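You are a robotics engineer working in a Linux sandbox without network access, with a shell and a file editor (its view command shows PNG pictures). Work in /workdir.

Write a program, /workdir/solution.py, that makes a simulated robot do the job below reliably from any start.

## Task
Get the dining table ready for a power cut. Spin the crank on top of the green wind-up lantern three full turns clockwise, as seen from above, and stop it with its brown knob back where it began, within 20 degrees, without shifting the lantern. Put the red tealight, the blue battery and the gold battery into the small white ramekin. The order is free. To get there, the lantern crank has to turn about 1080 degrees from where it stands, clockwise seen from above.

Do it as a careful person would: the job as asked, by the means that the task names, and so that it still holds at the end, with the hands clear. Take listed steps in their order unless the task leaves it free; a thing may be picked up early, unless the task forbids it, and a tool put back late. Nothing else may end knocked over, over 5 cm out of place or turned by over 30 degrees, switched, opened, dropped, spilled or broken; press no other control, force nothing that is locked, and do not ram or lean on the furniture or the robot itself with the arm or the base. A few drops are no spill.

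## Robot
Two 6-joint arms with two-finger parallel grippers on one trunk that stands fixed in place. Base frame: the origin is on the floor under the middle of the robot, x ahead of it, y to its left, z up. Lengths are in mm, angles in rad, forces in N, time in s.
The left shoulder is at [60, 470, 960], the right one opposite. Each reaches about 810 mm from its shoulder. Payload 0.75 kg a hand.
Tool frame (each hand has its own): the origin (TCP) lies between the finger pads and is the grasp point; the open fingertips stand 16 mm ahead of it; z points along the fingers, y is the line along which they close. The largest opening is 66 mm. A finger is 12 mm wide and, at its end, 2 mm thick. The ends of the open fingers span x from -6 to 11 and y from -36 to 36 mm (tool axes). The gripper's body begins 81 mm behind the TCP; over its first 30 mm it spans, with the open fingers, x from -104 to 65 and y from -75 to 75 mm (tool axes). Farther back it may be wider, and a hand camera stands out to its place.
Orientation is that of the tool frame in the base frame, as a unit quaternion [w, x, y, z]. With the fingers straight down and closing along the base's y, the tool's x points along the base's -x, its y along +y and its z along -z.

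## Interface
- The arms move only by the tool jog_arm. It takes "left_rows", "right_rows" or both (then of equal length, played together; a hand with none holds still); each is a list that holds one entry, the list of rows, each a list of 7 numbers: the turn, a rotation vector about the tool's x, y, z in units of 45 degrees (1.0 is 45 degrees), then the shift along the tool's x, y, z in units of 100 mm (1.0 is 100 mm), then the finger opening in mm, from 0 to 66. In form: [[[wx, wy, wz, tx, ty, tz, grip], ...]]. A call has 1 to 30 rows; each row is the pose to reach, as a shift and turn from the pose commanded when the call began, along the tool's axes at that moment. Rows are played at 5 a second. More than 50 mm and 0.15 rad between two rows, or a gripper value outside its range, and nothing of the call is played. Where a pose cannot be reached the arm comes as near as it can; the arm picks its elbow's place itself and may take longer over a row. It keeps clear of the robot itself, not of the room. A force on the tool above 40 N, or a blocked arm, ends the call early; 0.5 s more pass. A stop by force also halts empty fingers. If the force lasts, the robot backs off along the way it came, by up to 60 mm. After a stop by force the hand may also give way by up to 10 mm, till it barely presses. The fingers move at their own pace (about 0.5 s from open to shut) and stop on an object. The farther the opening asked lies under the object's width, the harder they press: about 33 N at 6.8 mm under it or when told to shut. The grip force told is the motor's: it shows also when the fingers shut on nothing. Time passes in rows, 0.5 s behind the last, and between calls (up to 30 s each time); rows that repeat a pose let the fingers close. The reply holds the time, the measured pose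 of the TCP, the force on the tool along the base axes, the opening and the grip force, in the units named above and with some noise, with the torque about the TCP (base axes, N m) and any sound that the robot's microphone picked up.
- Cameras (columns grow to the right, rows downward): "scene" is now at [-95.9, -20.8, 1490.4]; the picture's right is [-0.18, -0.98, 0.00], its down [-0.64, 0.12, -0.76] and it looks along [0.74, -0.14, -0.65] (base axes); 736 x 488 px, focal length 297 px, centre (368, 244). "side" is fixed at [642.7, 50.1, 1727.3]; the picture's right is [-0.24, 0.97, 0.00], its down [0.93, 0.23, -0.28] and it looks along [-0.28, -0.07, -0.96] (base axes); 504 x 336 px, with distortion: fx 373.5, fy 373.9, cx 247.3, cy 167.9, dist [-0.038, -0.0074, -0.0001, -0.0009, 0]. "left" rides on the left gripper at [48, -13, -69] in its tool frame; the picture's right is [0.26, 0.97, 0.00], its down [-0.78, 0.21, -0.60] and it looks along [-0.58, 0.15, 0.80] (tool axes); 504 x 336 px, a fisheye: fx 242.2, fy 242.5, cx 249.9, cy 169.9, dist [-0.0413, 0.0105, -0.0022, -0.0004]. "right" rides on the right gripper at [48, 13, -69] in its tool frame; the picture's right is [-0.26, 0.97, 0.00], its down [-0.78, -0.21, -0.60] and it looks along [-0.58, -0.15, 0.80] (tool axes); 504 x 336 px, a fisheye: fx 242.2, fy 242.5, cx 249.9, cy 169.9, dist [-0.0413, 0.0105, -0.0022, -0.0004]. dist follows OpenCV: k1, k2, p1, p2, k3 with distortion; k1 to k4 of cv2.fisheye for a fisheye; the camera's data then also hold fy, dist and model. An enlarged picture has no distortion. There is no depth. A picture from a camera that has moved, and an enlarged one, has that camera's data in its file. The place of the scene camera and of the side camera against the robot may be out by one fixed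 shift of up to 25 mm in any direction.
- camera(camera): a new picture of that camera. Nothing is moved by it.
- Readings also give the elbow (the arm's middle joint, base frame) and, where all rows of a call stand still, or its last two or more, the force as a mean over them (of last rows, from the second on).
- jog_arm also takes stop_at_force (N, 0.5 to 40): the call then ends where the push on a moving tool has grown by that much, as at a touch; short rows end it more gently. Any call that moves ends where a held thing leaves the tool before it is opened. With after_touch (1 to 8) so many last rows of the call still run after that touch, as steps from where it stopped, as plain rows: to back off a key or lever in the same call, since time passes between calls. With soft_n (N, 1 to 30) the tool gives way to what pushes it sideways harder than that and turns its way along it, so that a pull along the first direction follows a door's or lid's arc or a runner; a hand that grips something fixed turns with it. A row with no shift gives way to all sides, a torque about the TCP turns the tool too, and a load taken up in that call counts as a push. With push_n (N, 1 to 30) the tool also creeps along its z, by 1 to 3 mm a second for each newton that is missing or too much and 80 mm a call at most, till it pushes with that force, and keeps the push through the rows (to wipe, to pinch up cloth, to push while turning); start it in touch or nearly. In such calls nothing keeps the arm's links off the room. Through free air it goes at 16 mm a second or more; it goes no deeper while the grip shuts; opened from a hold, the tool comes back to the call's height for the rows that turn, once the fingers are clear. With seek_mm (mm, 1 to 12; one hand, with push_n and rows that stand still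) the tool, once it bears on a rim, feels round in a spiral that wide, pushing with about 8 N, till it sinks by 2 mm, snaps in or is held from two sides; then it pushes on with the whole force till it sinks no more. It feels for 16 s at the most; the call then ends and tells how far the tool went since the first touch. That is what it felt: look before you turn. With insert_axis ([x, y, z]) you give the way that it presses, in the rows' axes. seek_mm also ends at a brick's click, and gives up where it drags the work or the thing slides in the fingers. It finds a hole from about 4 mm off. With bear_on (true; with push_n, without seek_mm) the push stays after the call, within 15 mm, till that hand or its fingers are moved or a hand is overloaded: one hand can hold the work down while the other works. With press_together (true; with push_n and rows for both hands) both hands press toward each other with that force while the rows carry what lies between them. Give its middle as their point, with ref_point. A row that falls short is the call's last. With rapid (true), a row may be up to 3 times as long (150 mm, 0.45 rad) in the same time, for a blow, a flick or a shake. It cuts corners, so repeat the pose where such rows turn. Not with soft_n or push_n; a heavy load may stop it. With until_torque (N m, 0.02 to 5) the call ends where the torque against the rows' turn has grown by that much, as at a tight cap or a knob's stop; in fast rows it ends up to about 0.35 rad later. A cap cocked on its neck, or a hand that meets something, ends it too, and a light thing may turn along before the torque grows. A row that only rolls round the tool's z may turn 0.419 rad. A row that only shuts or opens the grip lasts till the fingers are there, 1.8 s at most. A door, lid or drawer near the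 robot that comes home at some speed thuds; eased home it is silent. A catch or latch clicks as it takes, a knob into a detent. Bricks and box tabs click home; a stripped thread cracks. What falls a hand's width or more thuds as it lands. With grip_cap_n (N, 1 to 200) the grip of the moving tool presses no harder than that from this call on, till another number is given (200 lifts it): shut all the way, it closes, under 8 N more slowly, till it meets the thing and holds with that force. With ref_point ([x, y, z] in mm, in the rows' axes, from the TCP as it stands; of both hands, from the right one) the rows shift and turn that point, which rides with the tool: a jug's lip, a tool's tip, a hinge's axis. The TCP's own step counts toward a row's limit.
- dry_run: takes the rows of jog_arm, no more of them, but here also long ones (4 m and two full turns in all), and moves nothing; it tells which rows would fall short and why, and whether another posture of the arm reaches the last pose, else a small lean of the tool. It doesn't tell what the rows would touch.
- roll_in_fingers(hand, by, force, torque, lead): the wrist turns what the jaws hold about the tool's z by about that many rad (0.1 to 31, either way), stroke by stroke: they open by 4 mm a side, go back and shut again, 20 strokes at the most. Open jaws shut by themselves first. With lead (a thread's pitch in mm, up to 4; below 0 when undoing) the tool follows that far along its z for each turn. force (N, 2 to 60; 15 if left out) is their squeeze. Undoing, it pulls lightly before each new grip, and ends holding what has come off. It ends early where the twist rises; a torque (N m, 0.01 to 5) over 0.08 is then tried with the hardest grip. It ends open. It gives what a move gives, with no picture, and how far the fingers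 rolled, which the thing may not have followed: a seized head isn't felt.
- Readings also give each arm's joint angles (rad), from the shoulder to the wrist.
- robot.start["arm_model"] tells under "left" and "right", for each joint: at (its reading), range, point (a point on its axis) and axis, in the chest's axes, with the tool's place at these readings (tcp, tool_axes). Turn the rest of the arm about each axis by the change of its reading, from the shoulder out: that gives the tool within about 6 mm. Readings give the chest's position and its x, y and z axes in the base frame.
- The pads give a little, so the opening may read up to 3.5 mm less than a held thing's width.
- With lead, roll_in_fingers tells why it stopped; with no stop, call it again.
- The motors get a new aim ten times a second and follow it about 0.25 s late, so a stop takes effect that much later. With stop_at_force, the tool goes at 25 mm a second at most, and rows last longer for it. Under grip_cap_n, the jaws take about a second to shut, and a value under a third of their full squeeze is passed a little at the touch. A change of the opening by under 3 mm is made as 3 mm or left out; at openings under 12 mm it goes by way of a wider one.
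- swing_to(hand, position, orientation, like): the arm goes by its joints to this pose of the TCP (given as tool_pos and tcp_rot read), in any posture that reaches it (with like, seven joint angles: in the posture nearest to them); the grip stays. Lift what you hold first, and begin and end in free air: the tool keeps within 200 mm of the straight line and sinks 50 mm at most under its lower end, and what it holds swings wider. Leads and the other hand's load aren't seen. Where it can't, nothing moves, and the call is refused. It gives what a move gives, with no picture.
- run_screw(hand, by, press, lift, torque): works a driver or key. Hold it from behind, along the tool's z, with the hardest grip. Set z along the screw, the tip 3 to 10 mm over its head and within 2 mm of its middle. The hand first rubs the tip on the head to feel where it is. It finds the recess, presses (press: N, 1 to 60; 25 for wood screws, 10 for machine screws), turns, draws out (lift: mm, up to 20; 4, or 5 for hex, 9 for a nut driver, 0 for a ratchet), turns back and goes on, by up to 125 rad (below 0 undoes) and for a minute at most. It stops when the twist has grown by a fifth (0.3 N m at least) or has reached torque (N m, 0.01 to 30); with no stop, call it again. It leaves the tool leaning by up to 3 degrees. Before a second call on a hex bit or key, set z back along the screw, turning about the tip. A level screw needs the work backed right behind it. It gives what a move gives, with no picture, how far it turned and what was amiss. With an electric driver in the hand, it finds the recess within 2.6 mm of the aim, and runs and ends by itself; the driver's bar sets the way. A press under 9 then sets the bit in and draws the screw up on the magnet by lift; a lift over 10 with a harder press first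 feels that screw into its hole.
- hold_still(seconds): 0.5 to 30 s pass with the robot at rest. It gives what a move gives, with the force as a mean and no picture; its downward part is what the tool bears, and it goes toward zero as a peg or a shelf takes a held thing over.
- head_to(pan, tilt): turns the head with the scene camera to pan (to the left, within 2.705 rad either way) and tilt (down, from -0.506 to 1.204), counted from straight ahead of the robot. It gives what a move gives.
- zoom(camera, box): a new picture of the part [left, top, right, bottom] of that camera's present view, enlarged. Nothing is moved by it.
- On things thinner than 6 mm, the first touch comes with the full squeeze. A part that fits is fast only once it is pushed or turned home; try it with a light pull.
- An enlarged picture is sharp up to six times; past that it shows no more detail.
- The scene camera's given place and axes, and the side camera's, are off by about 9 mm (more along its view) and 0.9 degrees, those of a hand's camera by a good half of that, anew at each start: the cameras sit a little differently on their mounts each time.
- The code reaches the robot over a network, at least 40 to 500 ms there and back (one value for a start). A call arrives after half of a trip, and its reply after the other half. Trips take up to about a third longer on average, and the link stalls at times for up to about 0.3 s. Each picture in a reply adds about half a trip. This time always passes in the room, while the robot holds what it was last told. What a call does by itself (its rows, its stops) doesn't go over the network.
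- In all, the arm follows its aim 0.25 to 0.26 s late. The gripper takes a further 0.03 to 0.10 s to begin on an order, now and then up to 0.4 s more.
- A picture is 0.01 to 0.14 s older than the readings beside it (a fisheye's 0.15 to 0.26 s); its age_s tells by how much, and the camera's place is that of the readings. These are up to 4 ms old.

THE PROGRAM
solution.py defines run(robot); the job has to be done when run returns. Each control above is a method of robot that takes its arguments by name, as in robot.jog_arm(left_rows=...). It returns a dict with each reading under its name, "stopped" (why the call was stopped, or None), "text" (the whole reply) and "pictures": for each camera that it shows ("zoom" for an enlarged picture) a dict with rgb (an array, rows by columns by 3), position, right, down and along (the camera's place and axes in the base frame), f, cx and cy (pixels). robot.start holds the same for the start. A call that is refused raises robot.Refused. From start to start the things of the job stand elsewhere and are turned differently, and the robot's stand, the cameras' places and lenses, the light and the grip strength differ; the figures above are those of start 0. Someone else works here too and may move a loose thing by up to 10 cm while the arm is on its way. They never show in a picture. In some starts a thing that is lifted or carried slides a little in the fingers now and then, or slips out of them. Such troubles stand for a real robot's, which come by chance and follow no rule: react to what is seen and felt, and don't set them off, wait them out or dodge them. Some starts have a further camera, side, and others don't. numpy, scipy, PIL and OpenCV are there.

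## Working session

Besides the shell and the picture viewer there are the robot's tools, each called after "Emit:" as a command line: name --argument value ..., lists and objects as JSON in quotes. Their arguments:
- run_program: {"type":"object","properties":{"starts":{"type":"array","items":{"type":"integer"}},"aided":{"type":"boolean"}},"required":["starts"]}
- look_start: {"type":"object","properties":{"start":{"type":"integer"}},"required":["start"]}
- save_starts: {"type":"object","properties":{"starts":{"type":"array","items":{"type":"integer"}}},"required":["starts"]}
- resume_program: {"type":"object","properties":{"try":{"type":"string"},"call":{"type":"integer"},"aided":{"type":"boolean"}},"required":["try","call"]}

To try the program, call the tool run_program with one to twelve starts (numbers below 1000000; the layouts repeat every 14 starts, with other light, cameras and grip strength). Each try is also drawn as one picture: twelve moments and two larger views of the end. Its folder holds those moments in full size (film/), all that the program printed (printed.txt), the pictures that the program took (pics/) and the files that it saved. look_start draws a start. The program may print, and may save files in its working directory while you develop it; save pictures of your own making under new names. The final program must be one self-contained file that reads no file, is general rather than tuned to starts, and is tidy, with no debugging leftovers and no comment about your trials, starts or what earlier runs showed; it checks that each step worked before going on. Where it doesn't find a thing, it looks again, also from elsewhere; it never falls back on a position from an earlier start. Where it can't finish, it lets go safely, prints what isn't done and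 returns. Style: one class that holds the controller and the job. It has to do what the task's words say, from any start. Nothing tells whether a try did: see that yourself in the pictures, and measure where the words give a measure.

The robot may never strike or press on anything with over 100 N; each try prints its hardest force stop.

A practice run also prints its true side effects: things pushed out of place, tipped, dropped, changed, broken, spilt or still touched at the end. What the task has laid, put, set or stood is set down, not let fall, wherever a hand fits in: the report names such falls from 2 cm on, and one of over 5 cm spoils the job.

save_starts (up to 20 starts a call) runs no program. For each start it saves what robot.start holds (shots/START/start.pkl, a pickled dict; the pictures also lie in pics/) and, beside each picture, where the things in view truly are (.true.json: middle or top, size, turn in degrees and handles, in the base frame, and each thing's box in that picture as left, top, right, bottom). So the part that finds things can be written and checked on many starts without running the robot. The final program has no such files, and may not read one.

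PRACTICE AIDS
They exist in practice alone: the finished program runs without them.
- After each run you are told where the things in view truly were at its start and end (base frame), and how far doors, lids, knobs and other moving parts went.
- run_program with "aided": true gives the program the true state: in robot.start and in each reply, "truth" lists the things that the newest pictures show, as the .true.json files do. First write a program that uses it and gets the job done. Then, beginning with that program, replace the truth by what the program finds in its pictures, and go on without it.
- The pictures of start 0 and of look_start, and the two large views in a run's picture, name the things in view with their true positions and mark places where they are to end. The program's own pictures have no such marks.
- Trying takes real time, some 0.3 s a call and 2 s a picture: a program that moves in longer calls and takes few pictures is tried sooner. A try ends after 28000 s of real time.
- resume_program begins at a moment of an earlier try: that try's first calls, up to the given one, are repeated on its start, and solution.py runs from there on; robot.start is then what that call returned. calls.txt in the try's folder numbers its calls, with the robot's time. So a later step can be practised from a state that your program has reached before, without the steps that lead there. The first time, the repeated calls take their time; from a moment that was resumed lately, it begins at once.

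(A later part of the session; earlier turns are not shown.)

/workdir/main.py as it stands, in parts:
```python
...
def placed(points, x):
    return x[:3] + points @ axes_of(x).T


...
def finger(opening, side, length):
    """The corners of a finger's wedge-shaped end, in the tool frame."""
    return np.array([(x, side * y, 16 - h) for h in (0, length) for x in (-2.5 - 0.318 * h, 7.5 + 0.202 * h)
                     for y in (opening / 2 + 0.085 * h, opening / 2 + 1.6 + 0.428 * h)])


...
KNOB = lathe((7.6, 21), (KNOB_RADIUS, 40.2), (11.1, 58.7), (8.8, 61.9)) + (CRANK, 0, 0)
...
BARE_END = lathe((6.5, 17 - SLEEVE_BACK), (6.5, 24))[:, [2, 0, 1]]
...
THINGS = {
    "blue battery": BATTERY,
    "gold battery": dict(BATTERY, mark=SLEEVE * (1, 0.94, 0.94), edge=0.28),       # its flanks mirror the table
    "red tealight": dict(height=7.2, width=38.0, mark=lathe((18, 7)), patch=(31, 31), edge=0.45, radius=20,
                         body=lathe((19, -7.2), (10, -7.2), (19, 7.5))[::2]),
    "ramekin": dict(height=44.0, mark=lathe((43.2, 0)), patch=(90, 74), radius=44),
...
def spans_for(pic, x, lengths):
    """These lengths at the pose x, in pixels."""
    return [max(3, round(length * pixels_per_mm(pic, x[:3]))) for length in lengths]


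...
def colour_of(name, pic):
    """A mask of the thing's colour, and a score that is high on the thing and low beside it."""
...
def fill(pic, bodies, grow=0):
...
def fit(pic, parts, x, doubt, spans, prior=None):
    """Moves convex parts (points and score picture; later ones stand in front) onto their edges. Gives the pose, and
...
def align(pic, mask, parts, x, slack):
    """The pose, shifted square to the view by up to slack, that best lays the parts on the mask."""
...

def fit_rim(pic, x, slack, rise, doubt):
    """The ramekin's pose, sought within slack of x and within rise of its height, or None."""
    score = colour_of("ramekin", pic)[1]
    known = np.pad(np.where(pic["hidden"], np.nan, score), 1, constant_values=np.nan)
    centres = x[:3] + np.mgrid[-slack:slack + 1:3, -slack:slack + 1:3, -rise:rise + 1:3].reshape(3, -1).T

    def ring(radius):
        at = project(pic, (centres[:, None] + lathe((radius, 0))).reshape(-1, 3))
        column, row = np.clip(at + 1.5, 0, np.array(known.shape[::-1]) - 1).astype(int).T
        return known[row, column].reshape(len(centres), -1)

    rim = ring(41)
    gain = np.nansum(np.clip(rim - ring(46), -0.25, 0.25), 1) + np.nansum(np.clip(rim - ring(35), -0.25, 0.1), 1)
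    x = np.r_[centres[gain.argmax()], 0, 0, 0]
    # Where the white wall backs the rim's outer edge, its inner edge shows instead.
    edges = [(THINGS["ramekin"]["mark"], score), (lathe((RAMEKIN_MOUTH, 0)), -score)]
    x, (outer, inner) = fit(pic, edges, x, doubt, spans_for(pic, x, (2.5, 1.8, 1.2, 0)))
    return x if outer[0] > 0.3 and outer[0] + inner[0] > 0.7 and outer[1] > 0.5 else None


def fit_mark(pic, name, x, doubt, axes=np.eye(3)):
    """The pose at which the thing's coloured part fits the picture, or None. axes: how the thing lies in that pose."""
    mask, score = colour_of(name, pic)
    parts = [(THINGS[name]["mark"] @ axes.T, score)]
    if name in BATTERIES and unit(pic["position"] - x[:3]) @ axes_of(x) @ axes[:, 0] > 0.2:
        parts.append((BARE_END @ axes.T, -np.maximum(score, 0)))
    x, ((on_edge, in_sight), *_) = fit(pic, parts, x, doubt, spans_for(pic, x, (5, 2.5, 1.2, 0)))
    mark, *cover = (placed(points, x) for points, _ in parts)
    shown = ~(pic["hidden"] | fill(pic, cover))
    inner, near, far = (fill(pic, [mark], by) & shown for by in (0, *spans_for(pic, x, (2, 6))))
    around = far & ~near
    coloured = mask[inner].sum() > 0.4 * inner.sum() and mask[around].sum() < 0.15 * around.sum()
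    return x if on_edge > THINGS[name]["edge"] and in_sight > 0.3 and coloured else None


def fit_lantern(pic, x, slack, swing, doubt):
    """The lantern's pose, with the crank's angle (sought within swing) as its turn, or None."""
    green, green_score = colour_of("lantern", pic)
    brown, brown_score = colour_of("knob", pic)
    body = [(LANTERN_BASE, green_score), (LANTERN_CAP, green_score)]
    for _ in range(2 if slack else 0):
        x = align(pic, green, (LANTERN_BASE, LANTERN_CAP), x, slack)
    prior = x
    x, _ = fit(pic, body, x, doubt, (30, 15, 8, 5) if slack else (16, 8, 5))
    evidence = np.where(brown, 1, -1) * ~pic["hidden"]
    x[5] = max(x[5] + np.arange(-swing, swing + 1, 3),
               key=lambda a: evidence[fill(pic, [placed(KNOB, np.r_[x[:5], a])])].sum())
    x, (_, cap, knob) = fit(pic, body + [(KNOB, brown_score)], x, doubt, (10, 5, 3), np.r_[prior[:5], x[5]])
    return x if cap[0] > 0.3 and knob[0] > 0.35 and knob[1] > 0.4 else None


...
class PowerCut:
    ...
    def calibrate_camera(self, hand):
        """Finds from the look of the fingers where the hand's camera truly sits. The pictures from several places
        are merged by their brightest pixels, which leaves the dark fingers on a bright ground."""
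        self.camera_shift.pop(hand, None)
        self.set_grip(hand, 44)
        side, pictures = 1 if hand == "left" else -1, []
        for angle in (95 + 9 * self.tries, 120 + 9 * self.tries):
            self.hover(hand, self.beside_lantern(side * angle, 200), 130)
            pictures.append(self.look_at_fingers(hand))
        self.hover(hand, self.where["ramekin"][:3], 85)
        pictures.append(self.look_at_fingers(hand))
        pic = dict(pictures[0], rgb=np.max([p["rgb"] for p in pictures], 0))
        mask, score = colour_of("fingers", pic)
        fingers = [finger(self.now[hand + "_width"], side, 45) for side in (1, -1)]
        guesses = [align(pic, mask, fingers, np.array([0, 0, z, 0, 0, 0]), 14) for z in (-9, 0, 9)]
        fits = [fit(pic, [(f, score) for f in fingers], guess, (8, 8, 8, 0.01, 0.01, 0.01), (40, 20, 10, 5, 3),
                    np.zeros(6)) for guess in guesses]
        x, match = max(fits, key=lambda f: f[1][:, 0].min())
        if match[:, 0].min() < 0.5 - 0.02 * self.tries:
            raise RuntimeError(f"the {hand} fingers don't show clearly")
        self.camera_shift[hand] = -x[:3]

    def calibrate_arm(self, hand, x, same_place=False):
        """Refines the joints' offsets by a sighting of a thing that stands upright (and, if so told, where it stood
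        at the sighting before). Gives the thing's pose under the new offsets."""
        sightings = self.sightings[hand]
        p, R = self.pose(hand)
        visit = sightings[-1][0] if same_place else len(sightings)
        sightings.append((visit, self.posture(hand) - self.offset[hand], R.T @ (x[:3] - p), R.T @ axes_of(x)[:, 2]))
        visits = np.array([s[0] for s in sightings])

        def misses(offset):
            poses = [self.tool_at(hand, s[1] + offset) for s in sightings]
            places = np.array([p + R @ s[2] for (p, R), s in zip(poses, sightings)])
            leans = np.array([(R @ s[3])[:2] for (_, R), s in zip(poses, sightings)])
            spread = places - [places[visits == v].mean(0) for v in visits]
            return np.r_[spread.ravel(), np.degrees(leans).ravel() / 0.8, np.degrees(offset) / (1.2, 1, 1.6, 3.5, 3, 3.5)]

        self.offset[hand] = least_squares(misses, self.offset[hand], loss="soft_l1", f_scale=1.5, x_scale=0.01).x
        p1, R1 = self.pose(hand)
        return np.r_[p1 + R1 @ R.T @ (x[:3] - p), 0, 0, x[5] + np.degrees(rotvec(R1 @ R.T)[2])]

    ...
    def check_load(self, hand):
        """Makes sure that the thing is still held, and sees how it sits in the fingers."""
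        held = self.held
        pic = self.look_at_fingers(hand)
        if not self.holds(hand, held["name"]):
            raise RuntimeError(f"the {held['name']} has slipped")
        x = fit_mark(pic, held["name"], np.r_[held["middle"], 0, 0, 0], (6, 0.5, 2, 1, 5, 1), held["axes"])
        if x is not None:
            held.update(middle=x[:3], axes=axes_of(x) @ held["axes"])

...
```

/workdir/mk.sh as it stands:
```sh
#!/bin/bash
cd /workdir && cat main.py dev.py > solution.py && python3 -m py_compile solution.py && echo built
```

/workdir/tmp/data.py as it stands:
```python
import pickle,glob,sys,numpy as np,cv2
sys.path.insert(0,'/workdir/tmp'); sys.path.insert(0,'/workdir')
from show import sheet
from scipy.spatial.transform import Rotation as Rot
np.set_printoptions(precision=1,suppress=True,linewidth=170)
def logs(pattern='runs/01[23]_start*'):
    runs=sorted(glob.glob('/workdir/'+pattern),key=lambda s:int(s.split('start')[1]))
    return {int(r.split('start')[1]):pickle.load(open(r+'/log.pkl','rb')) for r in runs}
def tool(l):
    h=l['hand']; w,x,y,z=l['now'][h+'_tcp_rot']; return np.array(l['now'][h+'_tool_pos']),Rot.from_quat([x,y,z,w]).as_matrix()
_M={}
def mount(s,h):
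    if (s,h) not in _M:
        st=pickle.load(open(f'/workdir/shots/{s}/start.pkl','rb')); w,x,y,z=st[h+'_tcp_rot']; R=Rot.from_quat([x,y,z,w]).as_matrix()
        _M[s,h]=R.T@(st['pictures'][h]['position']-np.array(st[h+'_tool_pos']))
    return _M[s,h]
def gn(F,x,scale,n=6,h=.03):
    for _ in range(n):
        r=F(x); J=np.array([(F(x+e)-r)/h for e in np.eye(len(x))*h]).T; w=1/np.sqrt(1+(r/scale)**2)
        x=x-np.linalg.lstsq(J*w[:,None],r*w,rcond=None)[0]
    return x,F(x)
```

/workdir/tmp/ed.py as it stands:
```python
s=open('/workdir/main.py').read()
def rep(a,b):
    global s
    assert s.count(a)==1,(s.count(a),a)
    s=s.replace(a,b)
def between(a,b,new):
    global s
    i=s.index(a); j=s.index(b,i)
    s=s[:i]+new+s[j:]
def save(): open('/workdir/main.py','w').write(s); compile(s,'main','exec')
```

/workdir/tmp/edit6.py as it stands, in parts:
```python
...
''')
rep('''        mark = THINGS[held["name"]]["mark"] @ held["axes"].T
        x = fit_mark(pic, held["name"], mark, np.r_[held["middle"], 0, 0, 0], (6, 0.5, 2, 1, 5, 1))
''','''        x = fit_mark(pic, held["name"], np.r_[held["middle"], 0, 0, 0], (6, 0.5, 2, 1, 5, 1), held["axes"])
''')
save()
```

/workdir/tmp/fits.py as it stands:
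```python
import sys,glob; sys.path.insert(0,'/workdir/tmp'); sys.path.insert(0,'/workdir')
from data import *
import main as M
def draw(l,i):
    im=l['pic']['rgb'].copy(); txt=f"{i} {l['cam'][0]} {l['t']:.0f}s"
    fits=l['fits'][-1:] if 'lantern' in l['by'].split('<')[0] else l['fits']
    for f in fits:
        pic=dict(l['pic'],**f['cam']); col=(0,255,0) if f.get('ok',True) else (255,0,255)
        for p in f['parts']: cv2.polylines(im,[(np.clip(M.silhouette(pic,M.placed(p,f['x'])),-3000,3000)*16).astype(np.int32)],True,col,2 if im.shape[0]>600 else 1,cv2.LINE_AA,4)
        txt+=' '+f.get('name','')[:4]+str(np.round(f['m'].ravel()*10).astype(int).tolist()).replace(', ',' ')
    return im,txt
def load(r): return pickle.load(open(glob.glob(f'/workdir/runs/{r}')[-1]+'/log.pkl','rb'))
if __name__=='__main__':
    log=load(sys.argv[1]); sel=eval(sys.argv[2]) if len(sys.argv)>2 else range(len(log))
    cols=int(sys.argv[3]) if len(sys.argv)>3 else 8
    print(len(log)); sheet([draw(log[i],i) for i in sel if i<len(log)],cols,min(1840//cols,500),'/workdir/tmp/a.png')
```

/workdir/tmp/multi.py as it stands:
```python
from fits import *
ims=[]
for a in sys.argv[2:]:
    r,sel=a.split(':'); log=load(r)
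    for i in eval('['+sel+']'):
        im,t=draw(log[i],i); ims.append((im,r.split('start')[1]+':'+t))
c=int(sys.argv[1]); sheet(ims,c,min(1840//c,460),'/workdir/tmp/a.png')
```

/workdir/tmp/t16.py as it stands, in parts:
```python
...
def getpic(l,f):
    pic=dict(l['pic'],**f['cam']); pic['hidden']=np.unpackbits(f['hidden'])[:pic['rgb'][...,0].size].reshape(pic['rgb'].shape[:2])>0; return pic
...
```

```bash
cd /workdir/tmp && cat > edit11.py <<'EOF'
from ed import *
between('''        mask, score = colour_of("fingers", pic)
        fingers = [finger(self.now''','''    def calibrate_arm(''','''        match, shift = fit_fingers(pic, self.now[hand + "_width"])
        if match < 0.96 - 0.01 * self.tries:
            raise RuntimeError(f"the {hand} fingers don't show clearly")
        self.camera_shift[hand] = -shift

''')
rep('''def fit_rim(pic''','''def fit_fingers(pic, opening):
    """How well the fingers' model can be laid on their picture near the tips, and by what shift."""
    def fingers(length, shift=0):
        return [finger(opening, side, length) + shift for side in (1, -1)]

    def fitted(depth):
        guess = align(pic, mask, fingers(45), np.array([0, 0, depth, 0, 0, 0]), 14)
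        shift = fit(pic, [(points, score) for points in fingers(45)], guess, (8, 8, 8, 0.01, 0.01, 0.01),
                    (40, 20, 10, 5, 3), np.zeros(6))[0][:3]
        return (mask == fill(pic, fingers(62, shift)))[fill(pic, fingers(22, shift), 25)].mean(), shift

    mask, score = colour_of("fingers", pic)
    return max(map(fitted, (-9, 0, 9)), key=lambda result: result[0])


def fit_rim(pic''')
save()
EOF
python3 edit11.py; cd ..; python3 - <<'EOF'
import sys; sys.path.insert(0,'tmp')
from fits import *
log=load('031_start104'); l=log[8]; pic=dict(l['pic'],**l['fits'][0]['cam']); pic['hidden']=np.zeros(pic['rgb'].shape[:2],bool); print(M.fit_fingers(pic,l['width']))
for r in sorted(glob.glob('/workdir/runs/031*')):
    log=pickle.load(open(r+'/log.pkl','rb'))
    print(r[-8:],[(i,l['fits'][0]['name'][:4],l['fits'][0]['ok'],np.round(l['fits'][0]['m'][0],2).tolist(),np.round(l['fits'][0]['x']-l['fits'][0]['x0'])[[0,2,4]].tolist()) for i,l in enumerate(log) if 'check_load' in l['by'] and l['fits']])
EOF
```

```text
(np.float64(0.9800712188417567), array([2.7, 7.4, 4.7]))
start100 [(27, 'gold', False, [0.89, 0.25], [3.0, -1.0, 0.0]), (43, 'blue', False, [1.0, 0.26], [1.0, -1.0, -1.0]), (58, 'red ', True, [1.0, 0.75], [2.0, -1.0, -1.0])]
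start101 [(40, 'gold', False, [0.96, 0.3], [-2.0, 2.0, -1.0]), (50, 'blue', True, [0.82, 0.7], [3.0, -1.0, 5.0]), (60, 'red ', True, [1.0, 0.73], [-1.0, -0.0, 0.0])]
start102 [(27, 'blue', False, [1.0, 0.29], [2.0, -2.0, -0.0]), (37, 'gold', True, [0.98, 0.48], [-1.0, -1.0, -2.0]), (47, 'red ', True, [1.0, 0.71], [0.0, -1.0, 0.0])]
start103 [(27, 'blue', False, [0.96, 0.29], [-1.0, -0.0, -1.0]), (37, 'gold', True, [0.67, 0.65], [1.0, 1.0, 6.0]), (47, 'red ', True, [1.0, 0.73], [1.0, -0.0, -0.0])]
start104 [(88, 'gold', False, [0.92, 0.15], [4.0, -2.0, -2.0]), (98, 'blue', True, [1.0, 0.51], [4.0, -1.0, -3.0]), (108, 'red ', True, [1.0, 0.74], [2.0, -1.0, -0.0])]
start105 [(27, 'blue', True, [1.0, 0.64], [1.0, -4.0, 0.0]), (37, 'gold', True, [0.98, 0.65], [1.0, -3.0, -1.0]), (47, 'red ', True, [1.0, 0.76], [-0.0, -2.0, 1.0])]
start106 [(27, 'gold', True, [1.0, 0.31], [1.0, -1.0, -2.0]), (37, 'blue', False, [1.0, 0.26], [1.0, -0.0, -2.0]), (47, 'red ', True, [1.0, 0.73], [1.0, -2.0, 1.0])]
1_start3 [(27, 'gold', False, [1.0, 0.25], [-2.0, 1.0, -1.0]), (37, 'blue', True, [1.0, 0.66], [4.0, -3.0, -0.0]), (52, 'red ', True, [1.0, 0.7], [-0.0, 1.0, 1.0])]
```

```bash
cd /workdir/tmp && python3 multi.py 4 031_start100:27,43 031_start101:40,50 031_start104:88,98 031_start103:37 031_start106:37
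```

```text
(no output)
```

View /workdir/tmp/a.png

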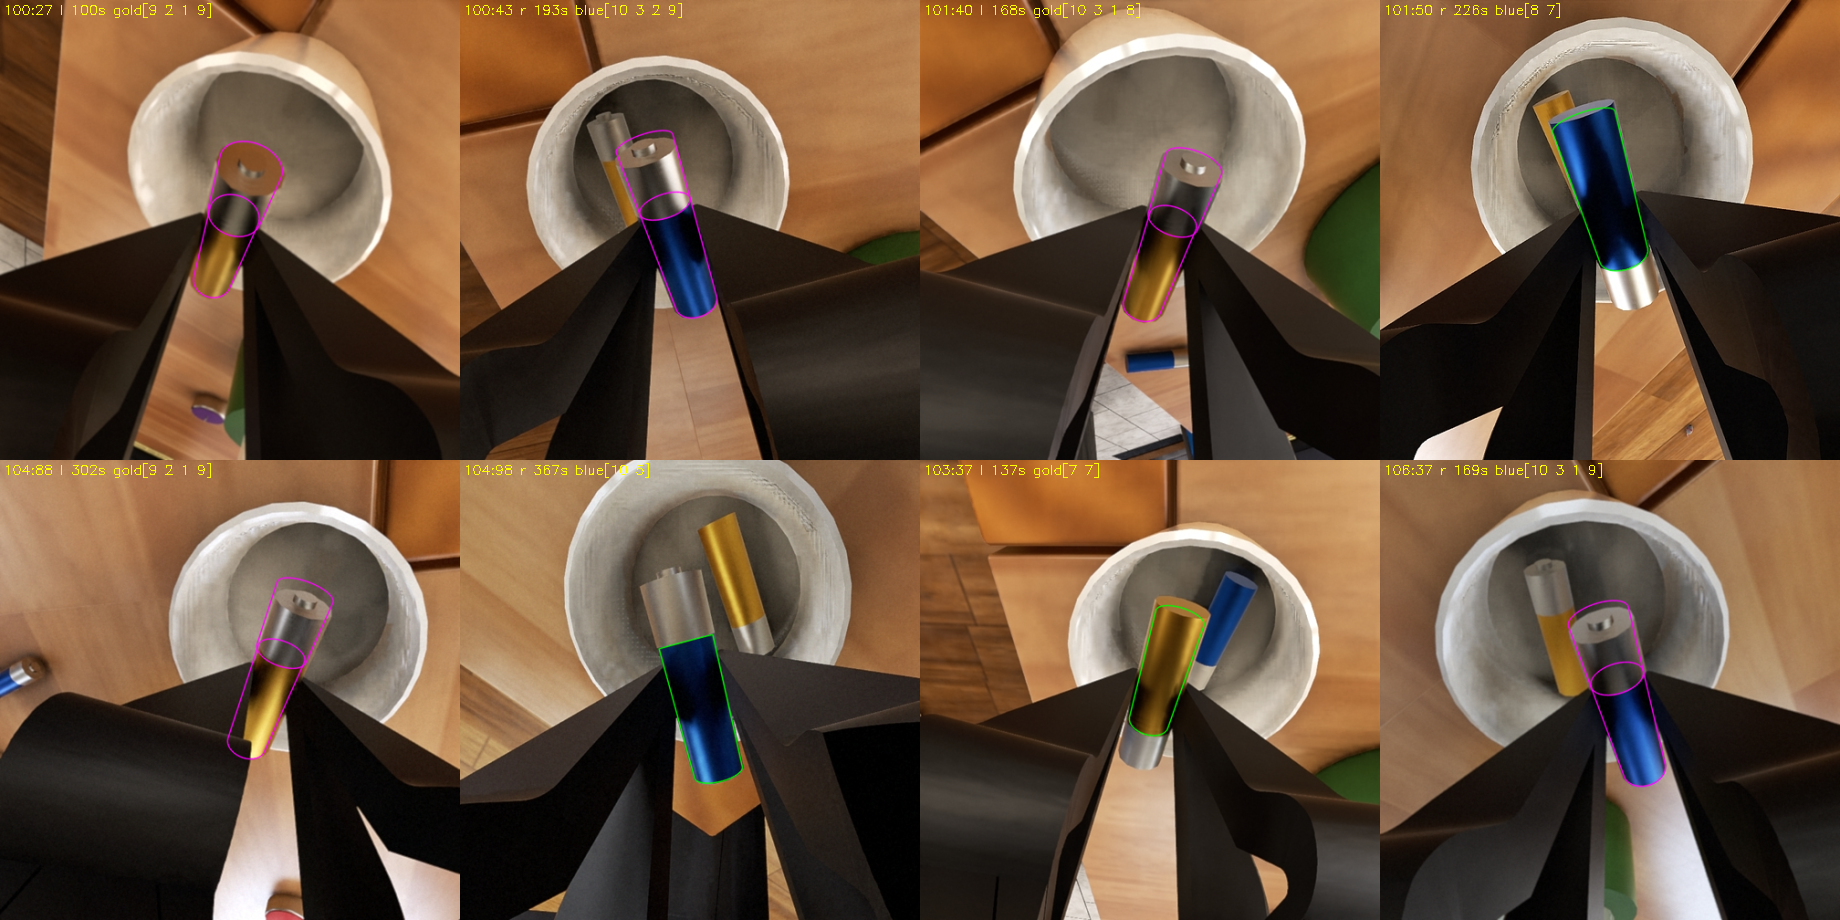

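```bash
cd /workdir/tmp && cat > edit12.py <<'EOF'
from ed import *
rep("    x, ((on_edge, in_sight), *_) = fit(pic, parts, x, doubt, spans_for(pic, x, (5, 2.5, 1.2, 0)))\n","    x, match = fit(pic, parts, x, doubt, spans_for(pic, x, (5, 2.5, 1.2, 0)))\n")
rep('''return x if on_edge > THINGS[name]["edge"] and in_sight > 0.3 and coloured else None''','''return x if match[0, 0] > THINGS[name]["edge"] and match[:, 1].max() > 0.35 and coloured else None''')
save()
EOF
python3 edit12.py; cat > t21.py <<'EOF'
from t16 import *
def job(r):
    log=pickle.load(open(r+'/log.pkl','rb')); out=[]; sf=M.spans_for
    for i,l in enumerate(log):
        if 'check_load' in l['by'] and l['fits']:
            f=l['fits'][0]; name=f['name']; pic=getpic(l,f); mark=M.THINGS[name]['mark']
            P=f['parts'][0]
            if name in M.BATTERIES: axes=np.linalg.lstsq(mark,P,rcond=None)[0].T
            else: axes=np.linalg.lstsq(mark,P,rcond=None)[0].T
            row=[]
            for mode in ('plain','scan'):
                for d in ((0,0),(8,0),(-8,0),(13,0),(-13,0),(0,-5)):
                    x0=f['x0']+(d[0],0,d[1],0,0,0)
                    if mode=='scan':
                        ev=np.where(M.colour_of(name,pic)[0],1,-.3)*~pic['hidden']
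                        cov=[M.BARE_END@axes.T] if len(f['parts'])>1 else []
                        def sc(x): return ev[M.fill(pic,[M.placed(P,x)])&~M.fill(pic,[M.placed(c,x) for c in cov])].sum()
                        x0=max((x0+(s,0,0,0,0,0) for s in range(-14,15,2)),key=sc)
                    y=M.fit_mark(pic,name,x0,(6,.5,2,1,5,1),axes); row.append(np.nan if y is None else y[0]-f['x'][0])
            out.append((name[:4],row))
    return out
if __name__=='__main__':
    with Pool(2) as p: R=sum(p.map(job,sorted(glob.glob('/workdir/runs/031*')),1),[])
    for n,r in sorted(R,key=lambda o:o[0]): print(n,' '.join('%5.1f'%v+(' |' if k==5 else '') for k,v in enumerate(r)))
EOF
python3 t21.py
```

```text
blue   0.0   0.2   nan   nan   nan   1.7 |   0.0   0.0   0.0   0.0   0.0   1.8
blue   0.0   1.6   nan   8.3   nan   1.6 |   0.0   0.0   0.0   0.2   0.0   1.7
blue   0.0   0.2  -0.3   2.4   nan   2.3 |   0.0   0.0   0.0  -0.0  -0.0   2.4
blue   0.0   0.2  -0.3   nan   nan   2.0 |   0.0   0.0   0.0  -0.0  -0.0   2.1
blue   0.0   0.0   nan   nan   nan   0.4 |   0.0   0.0   0.0   0.0   0.0  -0.0
blue   0.0   9.8  -3.0   nan   nan   0.0 |  -0.0  -0.0  -0.0  -0.0  -0.0   0.0
blue   0.0   0.2  -0.3   nan   nan   2.4 |   0.1   0.1   0.1   0.0   0.0   2.5
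blue   0.0   0.0   nan   nan   nan   0.1 |   0.0   0.0   0.0   0.0   0.0   0.1
gold   0.0   0.3   nan   nan   nan   2.3 |   0.1   0.1   0.1   0.1   0.0   2.5
gold   0.0   4.7  -0.2   nan  -2.7   2.1 |  -0.0  -0.0  -0.0  -0.0  -0.0   2.2
gold   0.0   0.2  -0.2   nan -11.7   1.1 |  -0.0  -0.0  -0.0  -0.0  -0.0   1.2
gold   0.0   6.6  -3.6  15.5   nan   0.0 |   0.0   0.0   0.0   0.0   0.0   0.0
gold   0.0   0.1 -14.1   1.6 -18.6  -3.4 |   0.1   0.1   0.1   0.1   0.0   1.6
gold   0.0   5.5  -0.1  13.5   nan   0.2 |   0.0   0.0   0.0   0.0   0.0   0.1
gold   0.0   0.2  -7.6   6.0  -9.0   1.9 |   0.0   0.0   0.0  -0.0  -0.0   2.0
gold   0.0   3.9  -0.2   9.8  -8.1   1.7 |  -0.1  -0.1  -0.1  -0.0  -0.0   1.8
red    0.0   0.1  -0.1   nan   nan   0.7 |   0.0   0.0   0.0   0.0   0.0   0.8
red    0.0   nan  -0.0   nan   nan   0.4 |   0.0   0.0   0.0  -0.0  -0.0   0.4
red    0.0   0.1  -0.0   nan   nan   0.6 |   0.0   0.0   0.0   0.0   0.0   0.6
red    0.0   0.1  -0.1   nan   nan   1.0 |   0.0   0.0   0.0   0.0   0.0   1.2
red    0.0   0.1  -0.1   nan   nan   0.9 |   0.0   0.0   0.0   0.0   0.0   0.9
red    0.0   nan  -0.1   nan   nan   0.6 |  -0.0  -0.0  -0.0  -0.0  -0.0   0.6
red    0.0   0.0  -0.1   nan   nan   0.4 |   0.0   0.0   0.0   0.0   0.0   0.4
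red    0.0   0.1  -0.0   nan   nan   0.6 |   0.0   0.0   0.0   0.0   0.0   0.6
```

```bash
cd /workdir/tmp && cat > edit13.py <<'EOF'
from ed import *
rep('''        x = fit_mark(pic, held["name"], np.r_[held["middle"], 0, 0, 0], (6, 0.5, 2, 1, 5, 1), held["axes"])
''','''        mark = THINGS[held["name"]]["mark"] @ held["axes"].T
        slid = [np.r_[held["middle"] + (by, 0, 0), 0, 0, 0] for by in range(-14, 15, 2)]
        guess = best_cover(pic, colour_of(held["name"], pic)[0], mark, slid, 0.3)
        x = fit_mark(pic, held["name"], guess, (6, 0.5, 2, 1, 5, 1), held["axes"])
''')
rep('''def fit_fingers(pic''','''def best_cover(pic, mask, points, poses, penalty):
    """Of these poses of a convex part, the one that covers most of the mask and least beside it."""
    evidence = np.where(mask, 1, -penalty) * ~pic["hidden"]
    return max(poses, key=lambda x: evidence[fill(pic, [placed(points, x)])].sum())


def fit_fingers(pic''')
between('''    evidence = np.where(brown, 1, -1)''','''    x, (_, cap, knob) = fit(''','''    x = best_cover(pic, brown, KNOB, [x + (0, 0, 0, 0, 0, by) for by in range(-swing, swing + 1, 3)], 1)
''')
save()
EOF
python3 edit13.py; sed -i 's/cov=\[M.BARE_END@axes.T\] if len(f\[.parts.\])>1 else \[\]/cov=[]/' t21.py; python3 t21.py | cut -d'|' -f2 | awk '{printf "%s;", $0} NR%3==0{print ""}'; cd ..; ./mk.sh
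```

```text
  -0.1  -0.1  -0.1  -0.0  -0.1   1.7;   0.0   0.0   0.0   0.2   0.0   1.7;  -0.3  -0.2  -0.3  -0.0   nan   nan;
  -0.2  -0.2  -0.2  -0.0  -0.2   1.9;   0.0   0.0   0.0   0.0   0.0  -0.0;  -0.0  -0.0  -0.0  -0.0  -0.0   0.0;
  -0.2  -0.2  -0.2  -0.0  -0.2   2.3;   0.0   0.0   0.0   0.0   0.0   0.1;   nan   nan   nan  -0.0   nan  -5.7;
  -0.2  -0.2  -0.2  -0.0  -0.3   1.1;  -0.1  -0.1  -0.1  -0.0  -0.1   1.1;   0.0   0.0   0.0   0.0   0.0   0.0;
 -10.6 -10.6 -10.6  -0.0 -10.4  -3.4;   0.0   0.0   0.0   0.0   0.0   0.1;  -7.4  -7.4  -7.4  -0.0  -7.4  -6.4;
  -1.7  -0.2  -1.7  -0.0  -1.8   0.2;   0.0   0.0   0.0   0.0   0.0   0.8;   0.0   0.0   0.0  -0.0  -0.0   0.4;
   0.0   0.0   0.0   0.0   0.0   0.6;   0.0   0.0   0.0   0.0   0.0   1.2;   0.0   0.0   0.0   0.0   0.0   0.9;
  -0.0  -0.0  -0.0  -0.0  -0.0   0.6;   0.0   0.0   0.0   0.0   0.0   0.4;   0.0   0.0   0.0   0.0   0.0   0.6;
built
```

Emit:
run_program --starts '[107,108,109,110,111,112,113,114,115,116]' --aided true

```text
start 107: the program ran to its end; ended at 320 s after 197 calls; force stops 0; side effects: none; picture: runs/032_start107/film.png
truly, at the start (base frame, mm): lantern crank middle [586.0, 35.0, 944.0], turned to 0.0 degrees (shut 0.0, open 360.0); tealight middle [595.0, 235.0, 767.0], turned 70.0 degrees; ramekin top [438.0, 57.0, 764.0], turned -135.0 degrees; rechargeable battery middle [514.0, -66.0, 767.0], turned 175.0 degrees; rechargeable battery middle [487.0, 168.0, 767.0], turned -156.0 degrees; ramekin middle [438.0, 57.0, 783.0], turned -135.0 degrees; wind-up lantern middle [608.0, 57.0, 835.0], turned -135.0 degrees
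truly, at the end (base frame, mm): lantern crank middle [586.0, 34.0, 944.0], turned to 1077.2 degrees (shut 0.0, open 360.0); tealight middle [437.0, 60.0, 785.0], turned 0.0 degrees; ramekin top [438.0, 57.0, 764.0], turned -135.0 degrees; rechargeable battery middle [435.0, 73.0, 771.0], turned -172.0 degrees; rechargeable battery middle [439.0, 47.0, 771.0], turned 3.0 degrees
truly, parts that move: lantern crank turns from 0 (shut) to 360 (open) degrees: 0 at the start, 0 to 1077.2 on the way, 1077.2 at the end; salt mill top turns from 0 (shut) to 360 (open) degrees: 0 at the start, 0 to 0 on the way, 0 at the end; wallet flap turns from 0 (shut) to 175 (open) degrees: -0 at the start, -0 to -0 on the way, -0 at the end
table [761,760,762]
blue r n2 [-15,0] td1 F[-13,-12,7] w12 rel [-1,13,14] [-19,14] in [-5,12,0,178]
gold l n2 [0,0] td-3 F[2,-2,12] w12 rel [-1,-8,1] [0,7] in [-3,16,0,544] [2,-10,0,360]
red  l n2 [-10,0] td-2 F[1,-1,7] w36 rel [0,2,19] [0,0] in [-3,16,0,544] [2,-10,0,360] [-2,6,21,21]
-0 180 365 540 725 901 (1079)
Done.

start 108: the program ran to its end; ended at 400 s after 199 calls; force stops 0; side effects: none; picture: runs/032_start108/film.png
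truly, at the start (base frame, mm): lantern crank middle [586.0, -107.0, 944.0], turned to 0.0 degrees (shut 0.0, open 360.0); tealight middle [609.0, 131.0, 767.0], turned 51.0 degrees; ramekin top [438.0, -85.0, 764.0], turned -135.0 degrees; rechargeable battery middle [552.0, -204.0, 767.0], turned 35.0 degrees; rechargeable battery middle [457.0, 27.0, 767.0], turned 115.0 degrees; ramekin middle [438.0, -85.0, 783.0], turned -135.0 degrees; wind-up lantern middle [608.0, -85.0, 835.0], turned -135.0 degrees
truly, at the end (base frame, mm): lantern crank middle [588.0, -109.0, 944.0], turned to 1074.6 degrees (shut 0.0, open 360.0); tealight middle [445.0, -89.0, 785.0], turned 33.0 degrees; ramekin top [438.0, -85.0, 764.0], turned -135.0 degrees; rechargeable battery middle [448.0, -90.0, 771.0], turned 71.0 degrees; rechargeable battery middle [429.0, -84.0, 771.0], turned 70.0 degrees
truly, parts that move: lantern crank turns from 0 (shut) to 360 (open) degrees: 0 at the start, 0 to 1074.6 on the way, 1074.6 at the end; salt mill top turns from 0 (shut) to 360 (open) degrees: 0 at the start, 0 to 0 on the way, 0 at the end; wallet flap turns from 0 (shut) to 175 (open) degrees: -0 at the start, -0 to -0 on the way, -0 at the end
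table [761,759,764]
blue r n2 [10,-4] td-1 F[-2,-2,5] w14 rel [11,-3,9] [5,14] in [9,-4,0,432]
gold r n2 [-5,-12] td2 F[0,-2,7] w12 rel [-9,3,6] [-10,7] in [10,-5,0,792] [-10,0,0,429]
red  l n2 [-25,0] td1 F[-2,0,11] w36 rel [3,-3,26] [-30,0] in [10,-5,0,792] [-10,3,0,789] [1,3,26,59]
0 107 290 470 648 827 1008 (1077)
Done.

start 109: the program ran to its end; ended at 356 s after 207 calls; force stops 0; side effects: none; picture: runs/032_start109/film.png
truly, at the start (base frame, mm): lantern crank middle [586.0, -36.0, 944.0], turned to 0.0 degrees (shut 0.0, open 360.0); tealight middle [537.0, 152.0, 767.0], turned 61.0 degrees; ramekin top [438.0, -14.0, 764.0], turned -135.0 degrees; rechargeable battery middle [540.0, -173.0, 767.0], turned 108.0 degrees; rechargeable battery middle [554.0, 87.0, 767.0], turned -161.0 degrees; ramekin middle [438.0, -14.0, 783.0], turned -135.0 degrees; wind-up lantern middle [608.0, -14.0, 835.0], turned -135.0 degrees
truly, at the end (base frame, mm): lantern crank middle [585.0, -35.0, 944.0], turned to 1082.0 degrees (shut 0.0, open 360.0); tealight middle [436.0, -16.0, 785.0], turned 31.0 degrees; ramekin top [438.0, -14.0, 764.0], turned -135.0 degrees; rechargeable battery middle [441.0, -5.0, 771.0], turned 159.0 degrees; rechargeable battery middle [433.0, -30.0, 771.0], turned 162.0 degrees
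truly, parts that move: lantern crank turns from 0 (shut) to 360 (open) degrees: 0 at the start, 0 to 1082 on the way, 1082 at the end; salt mill top turns from 0 (shut) to 360 (open) degrees: 0 at the start, 0 to 0 on the way, 0 at the end; wallet flap turns from 0 (shut) to 175 (open) degrees: -0 at the start, -0 to -0 on the way, -0 at the end
table [760,760,759]
gold l n4 [-13,-28] td4 F[2,0,6] w13 rel [-3,-8,2] [-15,-7] in [-3,-11,0,519]
blue r n2 [0,0] td-1 F[-17,-10,7] w13 rel [2,8,6] [-5,-14] in [-6,-17,0,883] [0,9,0,519]
red  l n2 [-10,0] td-1 F[11,-8,11] w37 rel [-3,-4,23] [-15,-7] in [-6,-17,0,883] [0,9,0,519] [-6,1,23,42]
0 102 287 466 646 827 1007 1067 (1084)
Done.

start 110: the program ran to its end; ended at 364 s after 199 calls; force stops 0; side effects: none; picture: runs/032_start110/film.png
truly, at the start (base frame, mm): lantern crank middle [586.0, -107.0, 944.0], turned to 0.0 degrees (shut 0.0, open 360.0); tealight middle [549.0, 120.0, 767.0], turned 123.0 degrees; ramekin top [438.0, -85.0, 764.0], turned -135.0 degrees; rechargeable battery middle [619.0, -195.0, 767.0], turned 44.0 degrees; rechargeable battery middle [515.0, -11.0, 767.0], turned -44.0 degrees; ramekin middle [438.0, -85.0, 783.0], turned -135.0 degrees; wind-up lantern middle [608.0, -85.0, 835.0], turned -135.0 degrees
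truly, at the end (base frame, mm): lantern crank middle [587.0, -109.0, 944.0], turned to 1074.5 degrees (shut 0.0, open 360.0); tealight middle [439.0, -84.0, 785.0], turned 111.0 degrees; ramekin top [438.0, -85.0, 764.0], turned -135.0 degrees; rechargeable battery middle [429.0, -88.0, 771.0], turned 102.0 degrees; rechargeable battery middle [449.0, -82.0, 771.0], turned -78.0 degrees
truly, parts that move: lantern crank turns from 0 (shut) to 360 (open) degrees: 0 at the start, 0 to 1074.5 on the way, 1074.5 at the end; wallet flap turns from 0 (shut) to 175 (open) degrees: -0 at the start, -0 to -0 on the way, -0 at the end; salt mill top turns from 0 (shut) to 360 (open) degrees: 0 at the start, 0 to 0 on the way, 0 at the end
table [758,759,757]
gold l n2 [-30,0] td-0 F[9,-9,8] w13 rel [13,1,17] [-24,14] in [8,1,0,283]
blue r n2 [-25,8] td-0 F[-17,-8,8] w13 rel [-9,-3,10] [-10,7] in [9,1,0,284] [-11,-3,0,463]
red  l n2 [-25,0] td-0 F[6,-3,11] w37 rel [0,0,22] [-30,0] in [9,1,0,284] [-11,-3,0,463] [-5,6,25,69]
0 108 283 473 643 831 1003 (1077)
Done.

start 111: the program ran to its end; ended at 411 s after 243 calls; force stops 0; side effects: none; picture: runs/032_start111/film.png
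truly, at the start (base frame, mm): lantern crank middle [586.0, -36.0, 944.0], turned to 0.0 degrees (shut 0.0, open 360.0); tealight middle [679.0, 204.0, 767.0], turned -90.0 degrees; ramekin top [438.0, -14.0, 764.0], turned -135.0 degrees; rechargeable battery middle [574.0, -218.0, 767.0], turned -80.0 degrees; rechargeable battery middle [453.0, 95.0, 767.0], turned -69.0 degrees; ramekin middle [438.0, -14.0, 783.0], turned -135.0 degrees; wind-up lantern middle [608.0, -14.0, 835.0], turned -135.0 degrees
truly, at the end (base frame, mm): lantern crank middle [586.0, -36.0, 944.0], turned to 1079.4 degrees (shut 0.0, open 360.0); tealight middle [443.0, -16.0, 785.0], turned -82.0 degrees; ramekin top [438.0, -14.0, 764.0], turned -135.0 degrees; rechargeable battery middle [430.0, -12.0, 771.0], turned -111.0 degrees; rechargeable battery middle [454.0, -15.0, 771.0], turned -96.0 degrees
truly, parts that move: lantern crank turns from 0 (shut) to 360 (open) degrees: 0 at the start, 0 to 1079.4 on the way, 1079.4 at the end; salt mill top turns from 0 (shut) to 360 (open) degrees: 0 at the start, 0 to 0 on the way, 0 at the end; wallet flap turns from 0 (shut) to 175 (open) degrees: -0 at the start, -0 to -0 on the way, -0 at the end
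table [761,759,762]
gold l n2 [-10,0] td0 F[-16,16,6] w13 rel [10,-3,5] [-5,14] in [14,-2,0,255]
Trouble: the blue battery isn't where it was
blue r n2 [0,0] td-0 F[16,10,9] w13 rel [-8,1,4] [-9,7] in [16,-2,0,263] [-9,1,0,-112]
red  l n2 [-35,0] td2 F[20,-8,6] w37 rel [6,0,19] [-25,0] in [16,-2,0,263] [-8,1,0,247] [3,0,21,67]
-0 106 Trouble: the knob didn't follow the finger
285 463 644 826 1003 1071 (1082)
Done.

start 112: the program ran to its end; ended at 324 s after 201 calls; force stops 0; side effects: none; picture: runs/032_start112/film.png
truly, at the start (base frame, mm): lantern crank middle [586.0, -107.0, 944.0], turned to 0.0 degrees (shut 0.0, open 360.0); tealight middle [647.0, 199.0, 767.0], turned 102.0 degrees; ramekin top [438.0, -85.0, 764.0], turned -135.0 degrees; rechargeable battery middle [531.0, -230.0, 767.0], turned 134.0 degrees; rechargeable battery middle [555.0, 154.0, 767.0], turned 115.0 degrees; ramekin middle [438.0, -85.0, 783.0], turned -135.0 degrees; wind-up lantern middle [608.0, -85.0, 835.0], turned -135.0 degrees
truly, at the end (base frame, mm): lantern crank middle [585.0, -106.0, 944.0], turned to 1081.7 degrees (shut 0.0, open 360.0); tealight middle [443.0, -85.0, 785.0], turned 61.0 degrees; ramekin top [438.0, -84.0, 764.0], turned -135.0 degrees; rechargeable battery middle [431.0, -85.0, 771.0], turned 89.0 degrees; rechargeable battery middle [455.0, -83.0, 771.0], turned 93.0 degrees
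truly, parts that move: lantern crank turns from 0 (shut) to 360 (open) degrees: 0 at the start, 0 to 1081.7 on the way, 1081.7 at the end; salt mill top turns from 0 (shut) to 360 (open) degrees: 0 at the start, 0 to 0 on the way, 0 at the end; wallet flap turns from 0 (shut) to 175 (open) degrees: -0 at the start, -0 to -0 on the way, -0 at the end
table [756,758,754]
gold l n2 [-20,0] td2 F[5,-2,8] w13 rel [14,0,15] [-24,14] in [14,2,0,451]
blue r n2 [0,0] td-0 F[-1,0,12] w13 rel [-9,0,2] [0,-7] in [17,2,0,815] [-6,1,0,451]
red  l n2 [-25,0] td-0 F[0,0,5] w36 rel [6,0,24] [-29,7] in [17,2,0,815] [-8,-2,0,90] [-2,6,25,44]
0 104 290 465 651 826 1010 1071 (1084)
Done.

start 113: the program ran to its end; ended at 320 s after 202 calls; force stops 0; side effects: none; picture: runs/032_start113/film.png
truly, at the start (base frame, mm): lantern crank middle [586.0, -36.0, 944.0], turned to 0.0 degrees (shut 0.0, open 360.0); tealight middle [648.0, 117.0, 767.0], turned 156.0 degrees; ramekin top [438.0, -14.0, 764.0], turned -135.0 degrees; rechargeable battery middle [534.0, -118.0, 767.0], turned -74.0 degrees; rechargeable battery middle [424.0, 67.0, 767.0], turned 54.0 degrees; ramekin middle [438.0, -14.0, 783.0], turned -135.0 degrees; wind-up lantern middle [608.0, -14.0, 835.0], turned -135.0 degrees
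truly, at the end (base frame, mm): lantern crank middle [586.0, -36.0, 944.0], turned to 1081.1 degrees (shut 0.0, open 360.0); tealight middle [440.0, -19.0, 785.0], turned 135.0 degrees; ramekin top [437.0, -16.0, 764.0], turned -136.0 degrees; rechargeable battery middle [427.0, -19.0, 771.0], turned -109.0 degrees; rechargeable battery middle [452.0, -16.0, 771.0], turned 84.0 degrees
truly, parts that move: lantern crank turns from 0 (shut) to 360 (open) degrees: 0 at the start, 0 to 1081.1 on the way, 1081.1 at the end; salt mill top turns from 0 (shut) to 360 (open) degrees: 0 at the start, 0 to 0 on the way, 0 at the end; wallet flap turns from 0 (shut) to 175 (open) degrees: -0 at the start, -0 to -0 on the way, -0 at the end
table [756,754,758]
gold l n2 [-15,4] td1 F[12,-10,10] w13 rel [10,-4,7] [-5,14] in [12,1,0,435]
blue r n2 [-20,0] td2 F[-24,-16,4] w13 rel [-8,0,5] [-9,7] in [15,0,0,803] [-11,-4,0,-109]
red  l n2 [-30,0] td-1 F[11,-6,11] w36 rel [3,-5,23] [-15,0] in [15,0,0,803] [-11,-4,0,-110] [0,-1,22,59]
-0 99 287 460 646 821 1005 1072 (1082)
Done.

start 114: the program ran to its end; ended at 346 s after 223 calls; force stops 0; side effects: none; picture: runs/032_start114/film.png
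truly, at the start (base frame, mm): lantern crank middle [586.0, -36.0, 944.0], turned to 0.0 degrees (shut 0.0, open 360.0); tealight middle [650.0, 275.0, 767.0], turned 149.0 degrees; ramekin top [438.0, -14.0, 764.0], turned -135.0 degrees; rechargeable battery middle [617.0, -240.0, 767.0], turned 154.0 degrees; rechargeable battery middle [545.0, 81.0, 767.0], turned -158.0 degrees; ramekin middle [438.0, -14.0, 783.0], turned -135.0 degrees; wind-up lantern middle [608.0, -14.0, 835.0], turned -135.0 degrees
truly, at the end (base frame, mm): lantern crank middle [588.0, -39.0, 944.0], turned to 1072.8 degrees (shut 0.0, open 360.0); tealight middle [437.0, -13.0, 785.0], turned 115.0 degrees; ramekin top [438.0, -14.0, 764.0], turned -135.0 degrees; rechargeable battery middle [447.0, -6.0, 771.0], turned 141.0 degrees; rechargeable battery middle [430.0, -24.0, 771.0], turned 145.0 degrees
truly, parts that move: lantern crank turns from 0 (shut) to 360 (open) degrees: 0 at the start, 0 to 1072.8 on the way, 1072.8 at the end; lunch bag flap turns from 0 (shut) to 140 (open) degrees: -0 at the start, -0 to -0 on the way, -0 at the end; wallet flap turns from 0 (shut) to 175 (open) degrees: -0 at the start, -0 to -0 on the way, -0 at the end; salt mill top turns from 0 (shut) to 360 (open) degrees: 0 at the start, 0 to 0 on the way, 0 at the end
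table [757,756,758]
gold l n2 [-24,-16] td3 F[16,-17,-8] w13 rel [-5,-8,7] [-15,-14] in [-10,-9,0,146]
blue r n2 [-10,4] td2 F[8,3,7] w13 rel [7,7,4] [-5,7] in [-10,-9,0,504] [7,8,0,499]
Trouble: the red tealight isn't where it was
red  l n2 [-20,0] td0 F[-25,7,6] w36 rel [0,-1,20] [-15,0] in [-10,-9,0,504] [7,8,0,499] [-3,4,22,57]
0 114 277 475 635 836 996 (1076)
Done.

start 115: the program ran to its end; ended at 332 s after 205 calls; force stops 0; side effects: none; picture: runs/032_start115/film.png
truly, at the start (base frame, mm): lantern crank middle [551.0, -71.0, 944.0], turned to 0.0 degrees (shut 0.0, open 360.0); tealight middle [533.0, 188.0, 767.0], turned -39.0 degrees; ramekin top [403.0, -49.0, 764.0], turned -135.0 degrees; rechargeable battery middle [482.0, -207.0, 767.0], turned 14.0 degrees; rechargeable battery middle [433.0, 61.0, 767.0], turned 142.0 degrees; ramekin middle [403.0, -49.0, 783.0], turned -135.0 degrees; wind-up lantern middle [573.0, -49.0, 835.0], turned -135.0 degrees
truly, at the end (base frame, mm): lantern crank middle [553.0, -75.0, 944.0], turned to 1072.8 degrees (shut 0.0, open 360.0); tealight middle [408.0, -54.0, 785.0], turned -78.0 degrees; ramekin top [405.0, -49.0, 764.0], turned -136.0 degrees; rechargeable battery middle [400.0, -42.0, 771.0], turned 35.0 degrees; rechargeable battery middle [415.0, -62.0, 771.0], turned 34.0 degrees
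truly, parts that move: lantern crank turns from 0 (shut) to 360 (open) degrees: 0 at the start, 0 to 1072.8 on the way, 1072.8 at the end; salt mill top turns from 0 (shut) to 360 (open) degrees: 0 at the start, 0 to 0 on the way, 0 at the end; lunch bag flap turns from 0 (shut) to 140 (open) degrees: -0 at the start, -0 to -0 on the way, -0 at the end; wallet flap turns from 0 (shut) to 175 (open) degrees: -0 at the start, -0 to -0 on the way, -0 at the end
table [763,765,762]
gold l n2 [-10,0] td-2 F[-5,5,6] w13 rel [7,-10,9] [9,21] in [10,-13,0,393]
blue r n2 [0,0] td-1 F[-6,-2,11] w12 rel [-4,6,5] [0,7] in [12,-12,0,759] [-5,6,0,399]
red  l n2 [-10,0] td-1 F[-18,10,6] w36 rel [4,-5,19] [-15,0] in [12,-12,0,759] [-6,7,0,754] [1,-4,19,33]
-0 105 282 467 640 827 1003 (1076)
Done.

start 116: the program ran to its end; ended at 399 s after 216 calls; force stops 0; side effects: none; picture: runs/032_start116/film.png
truly, at the start (base frame, mm): lantern crank middle [622.0, -1.0, 944.0], turned to 0.0 degrees (shut 0.0, open 360.0); tealight middle [552.0, 134.0, 767.0], turned 58.0 degrees; ramekin top [474.0, 21.0, 764.0], turned -135.0 degrees; rechargeable battery middle [538.0, -98.0, 767.0], turned -96.0 degrees; rechargeable battery middle [595.0, 263.0, 767.0], turned 80.0 degrees; ramekin middle [474.0, 21.0, 783.0], turned -135.0 degrees; wind-up lantern middle [643.0, 21.0, 835.0], turned -135.0 degrees
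truly, at the end (base frame, mm): lantern crank middle [623.0, -3.0, 944.0], turned to 1073.5 degrees (shut 0.0, open 360.0); tealight middle [480.0, 21.0, 785.0], turned 58.0 degrees; ramekin top [474.0, 21.0, 764.0], turned -135.0 degrees; rechargeable battery middle [491.0, 20.0, 771.0], turned -94.0 degrees; rechargeable battery middle [469.0, 27.0, 771.0], turned 84.0 degrees
truly, parts that move: lantern crank turns from 0 (shut) to 360 (open) degrees: 0 at the start, 0 to 1073.5 on the way, 1073.5 at the end; salt mill top turns from 0 (shut) to 360 (open) degrees: 0 at the start, 0 to 0 on the way, 0 at the end; wallet flap turns from 0 (shut) to 175 (open) degrees: -0 at the start, -0 to -0 on the way, -0 at the end
table [762,761,764]
blue r n2 [-15,0] td-0 F[-8,-5,6] w13 rel [11,0,12] [-15,-14] in [17,-2,0,267]
gold l n2 [-10,4] td0 F[6,0,8] w13 rel [0,-3,11] [-5,7] in [16,-2,0,625] [-6,6,0,86]
red  l n2 [-15,0] td-0 F[17,-14,-5] w36 rel [7,1,19] [-15,0] in [16,-2,0,625] [-6,6,0,445] [4,2,20,44]
0 180 361 540 Trouble: the knob didn't follow the finger
719 898 (1076)
Done.
```

```bash
cd /workdir/tmp && python3 - <<'EOF'
from fits import *
for r in ('032_start111','032_start116'):
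    log=load(r)
    for i,l in enumerate(log):
        if l['by'].startswith('see_lantern<wind'): print(r,i,np.round(l['fits'][-1]['m'],2).ravel().tolist(),np.round(l['fits'][-1]['x'][5]),np.round(l['fits'][0]['x0'][5]))
A=[]
for r in sorted(glob.glob('/workdir/runs/03[012]*')):
    log=pickle.load(open(r+'/log.pkl','rb'))
    A+=[l['fits'][-1]['m'].ravel() for l in log if l['by'].startswith('see_lantern<wind')]
np.set_printoptions(precision=2); print(len(A)); print(np.percentile(A,[0,2,10,50,100],axis=0))
EOF
```

```text
032_start111 62 [0.33, 0.32, 0.76, 0.42, 0.86, 1.0] -240.0 -239.0
032_start111 63 [0.18, 0.38, 0.53, 0.49, 0.1, 1.0] -418.0 -419.0
032_start111 68 [0.32, 0.33, 0.8, 0.43, 0.92, 1.0] -596.0 -599.0
032_start111 69 [0.2, 0.39, 0.38, 0.49, 0.75, 1.0] -778.0 -779.0
032_start111 70 [0.31, 0.34, 0.76, 0.43, 0.83, 1.0] -960.0 -959.0
032_start111 71 [0.2, 0.38, 0.4, 0.51, 0.73, 1.0] -1136.0 -1139.0
032_start111 72 [0.91, 0.49, 0.57, 0.76, 0.68, 1.0] -1205.0 -1208.0
032_start111 73 [0.94, 0.5, 0.66, 0.9, 0.76, 1.0] -1216.0 -1217.0
032_start116 56 [0.97, 0.48, 0.47, 0.53, 0.81, 1.0] -314.0 -315.0
032_start116 57 [0.83, 0.28, 0.5, 0.38, 0.88, 1.0] -496.0 -495.0
032_start116 58 [0.97, 0.48, 0.45, 0.52, 0.85, 1.0] -675.0 -675.0
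032_start116 59 [0.0, 0.26, 0.27, 0.39, 0.88, 1.0] -849.0 -855.0
032_start116 64 [0.97, 0.49, 0.43, 0.52, 0.85, 1.0] -1032.0 -1035.0
032_start116 65 [0.55, 0.27, 1.0, 0.36, 0.92, 1.0] -1211.0 -1210.0
183
[[0.   0.16 0.27 0.36 0.1  1.  ]
 [0.17 0.23 0.37 0.37 0.62 1.  ]
 [0.31 0.28 0.43 0.39 0.67 1.  ]
 [0.79 0.37 0.62 0.5  0.78 1.  ]
 [1.   0.53 1.   0.92 0.97 1.  ]]
```

```bash
cd /workdir/tmp && python3 multi.py 4 032_start111:62,63,69,71 032_start116:57,58,59,65
```

```text
(no output)
```

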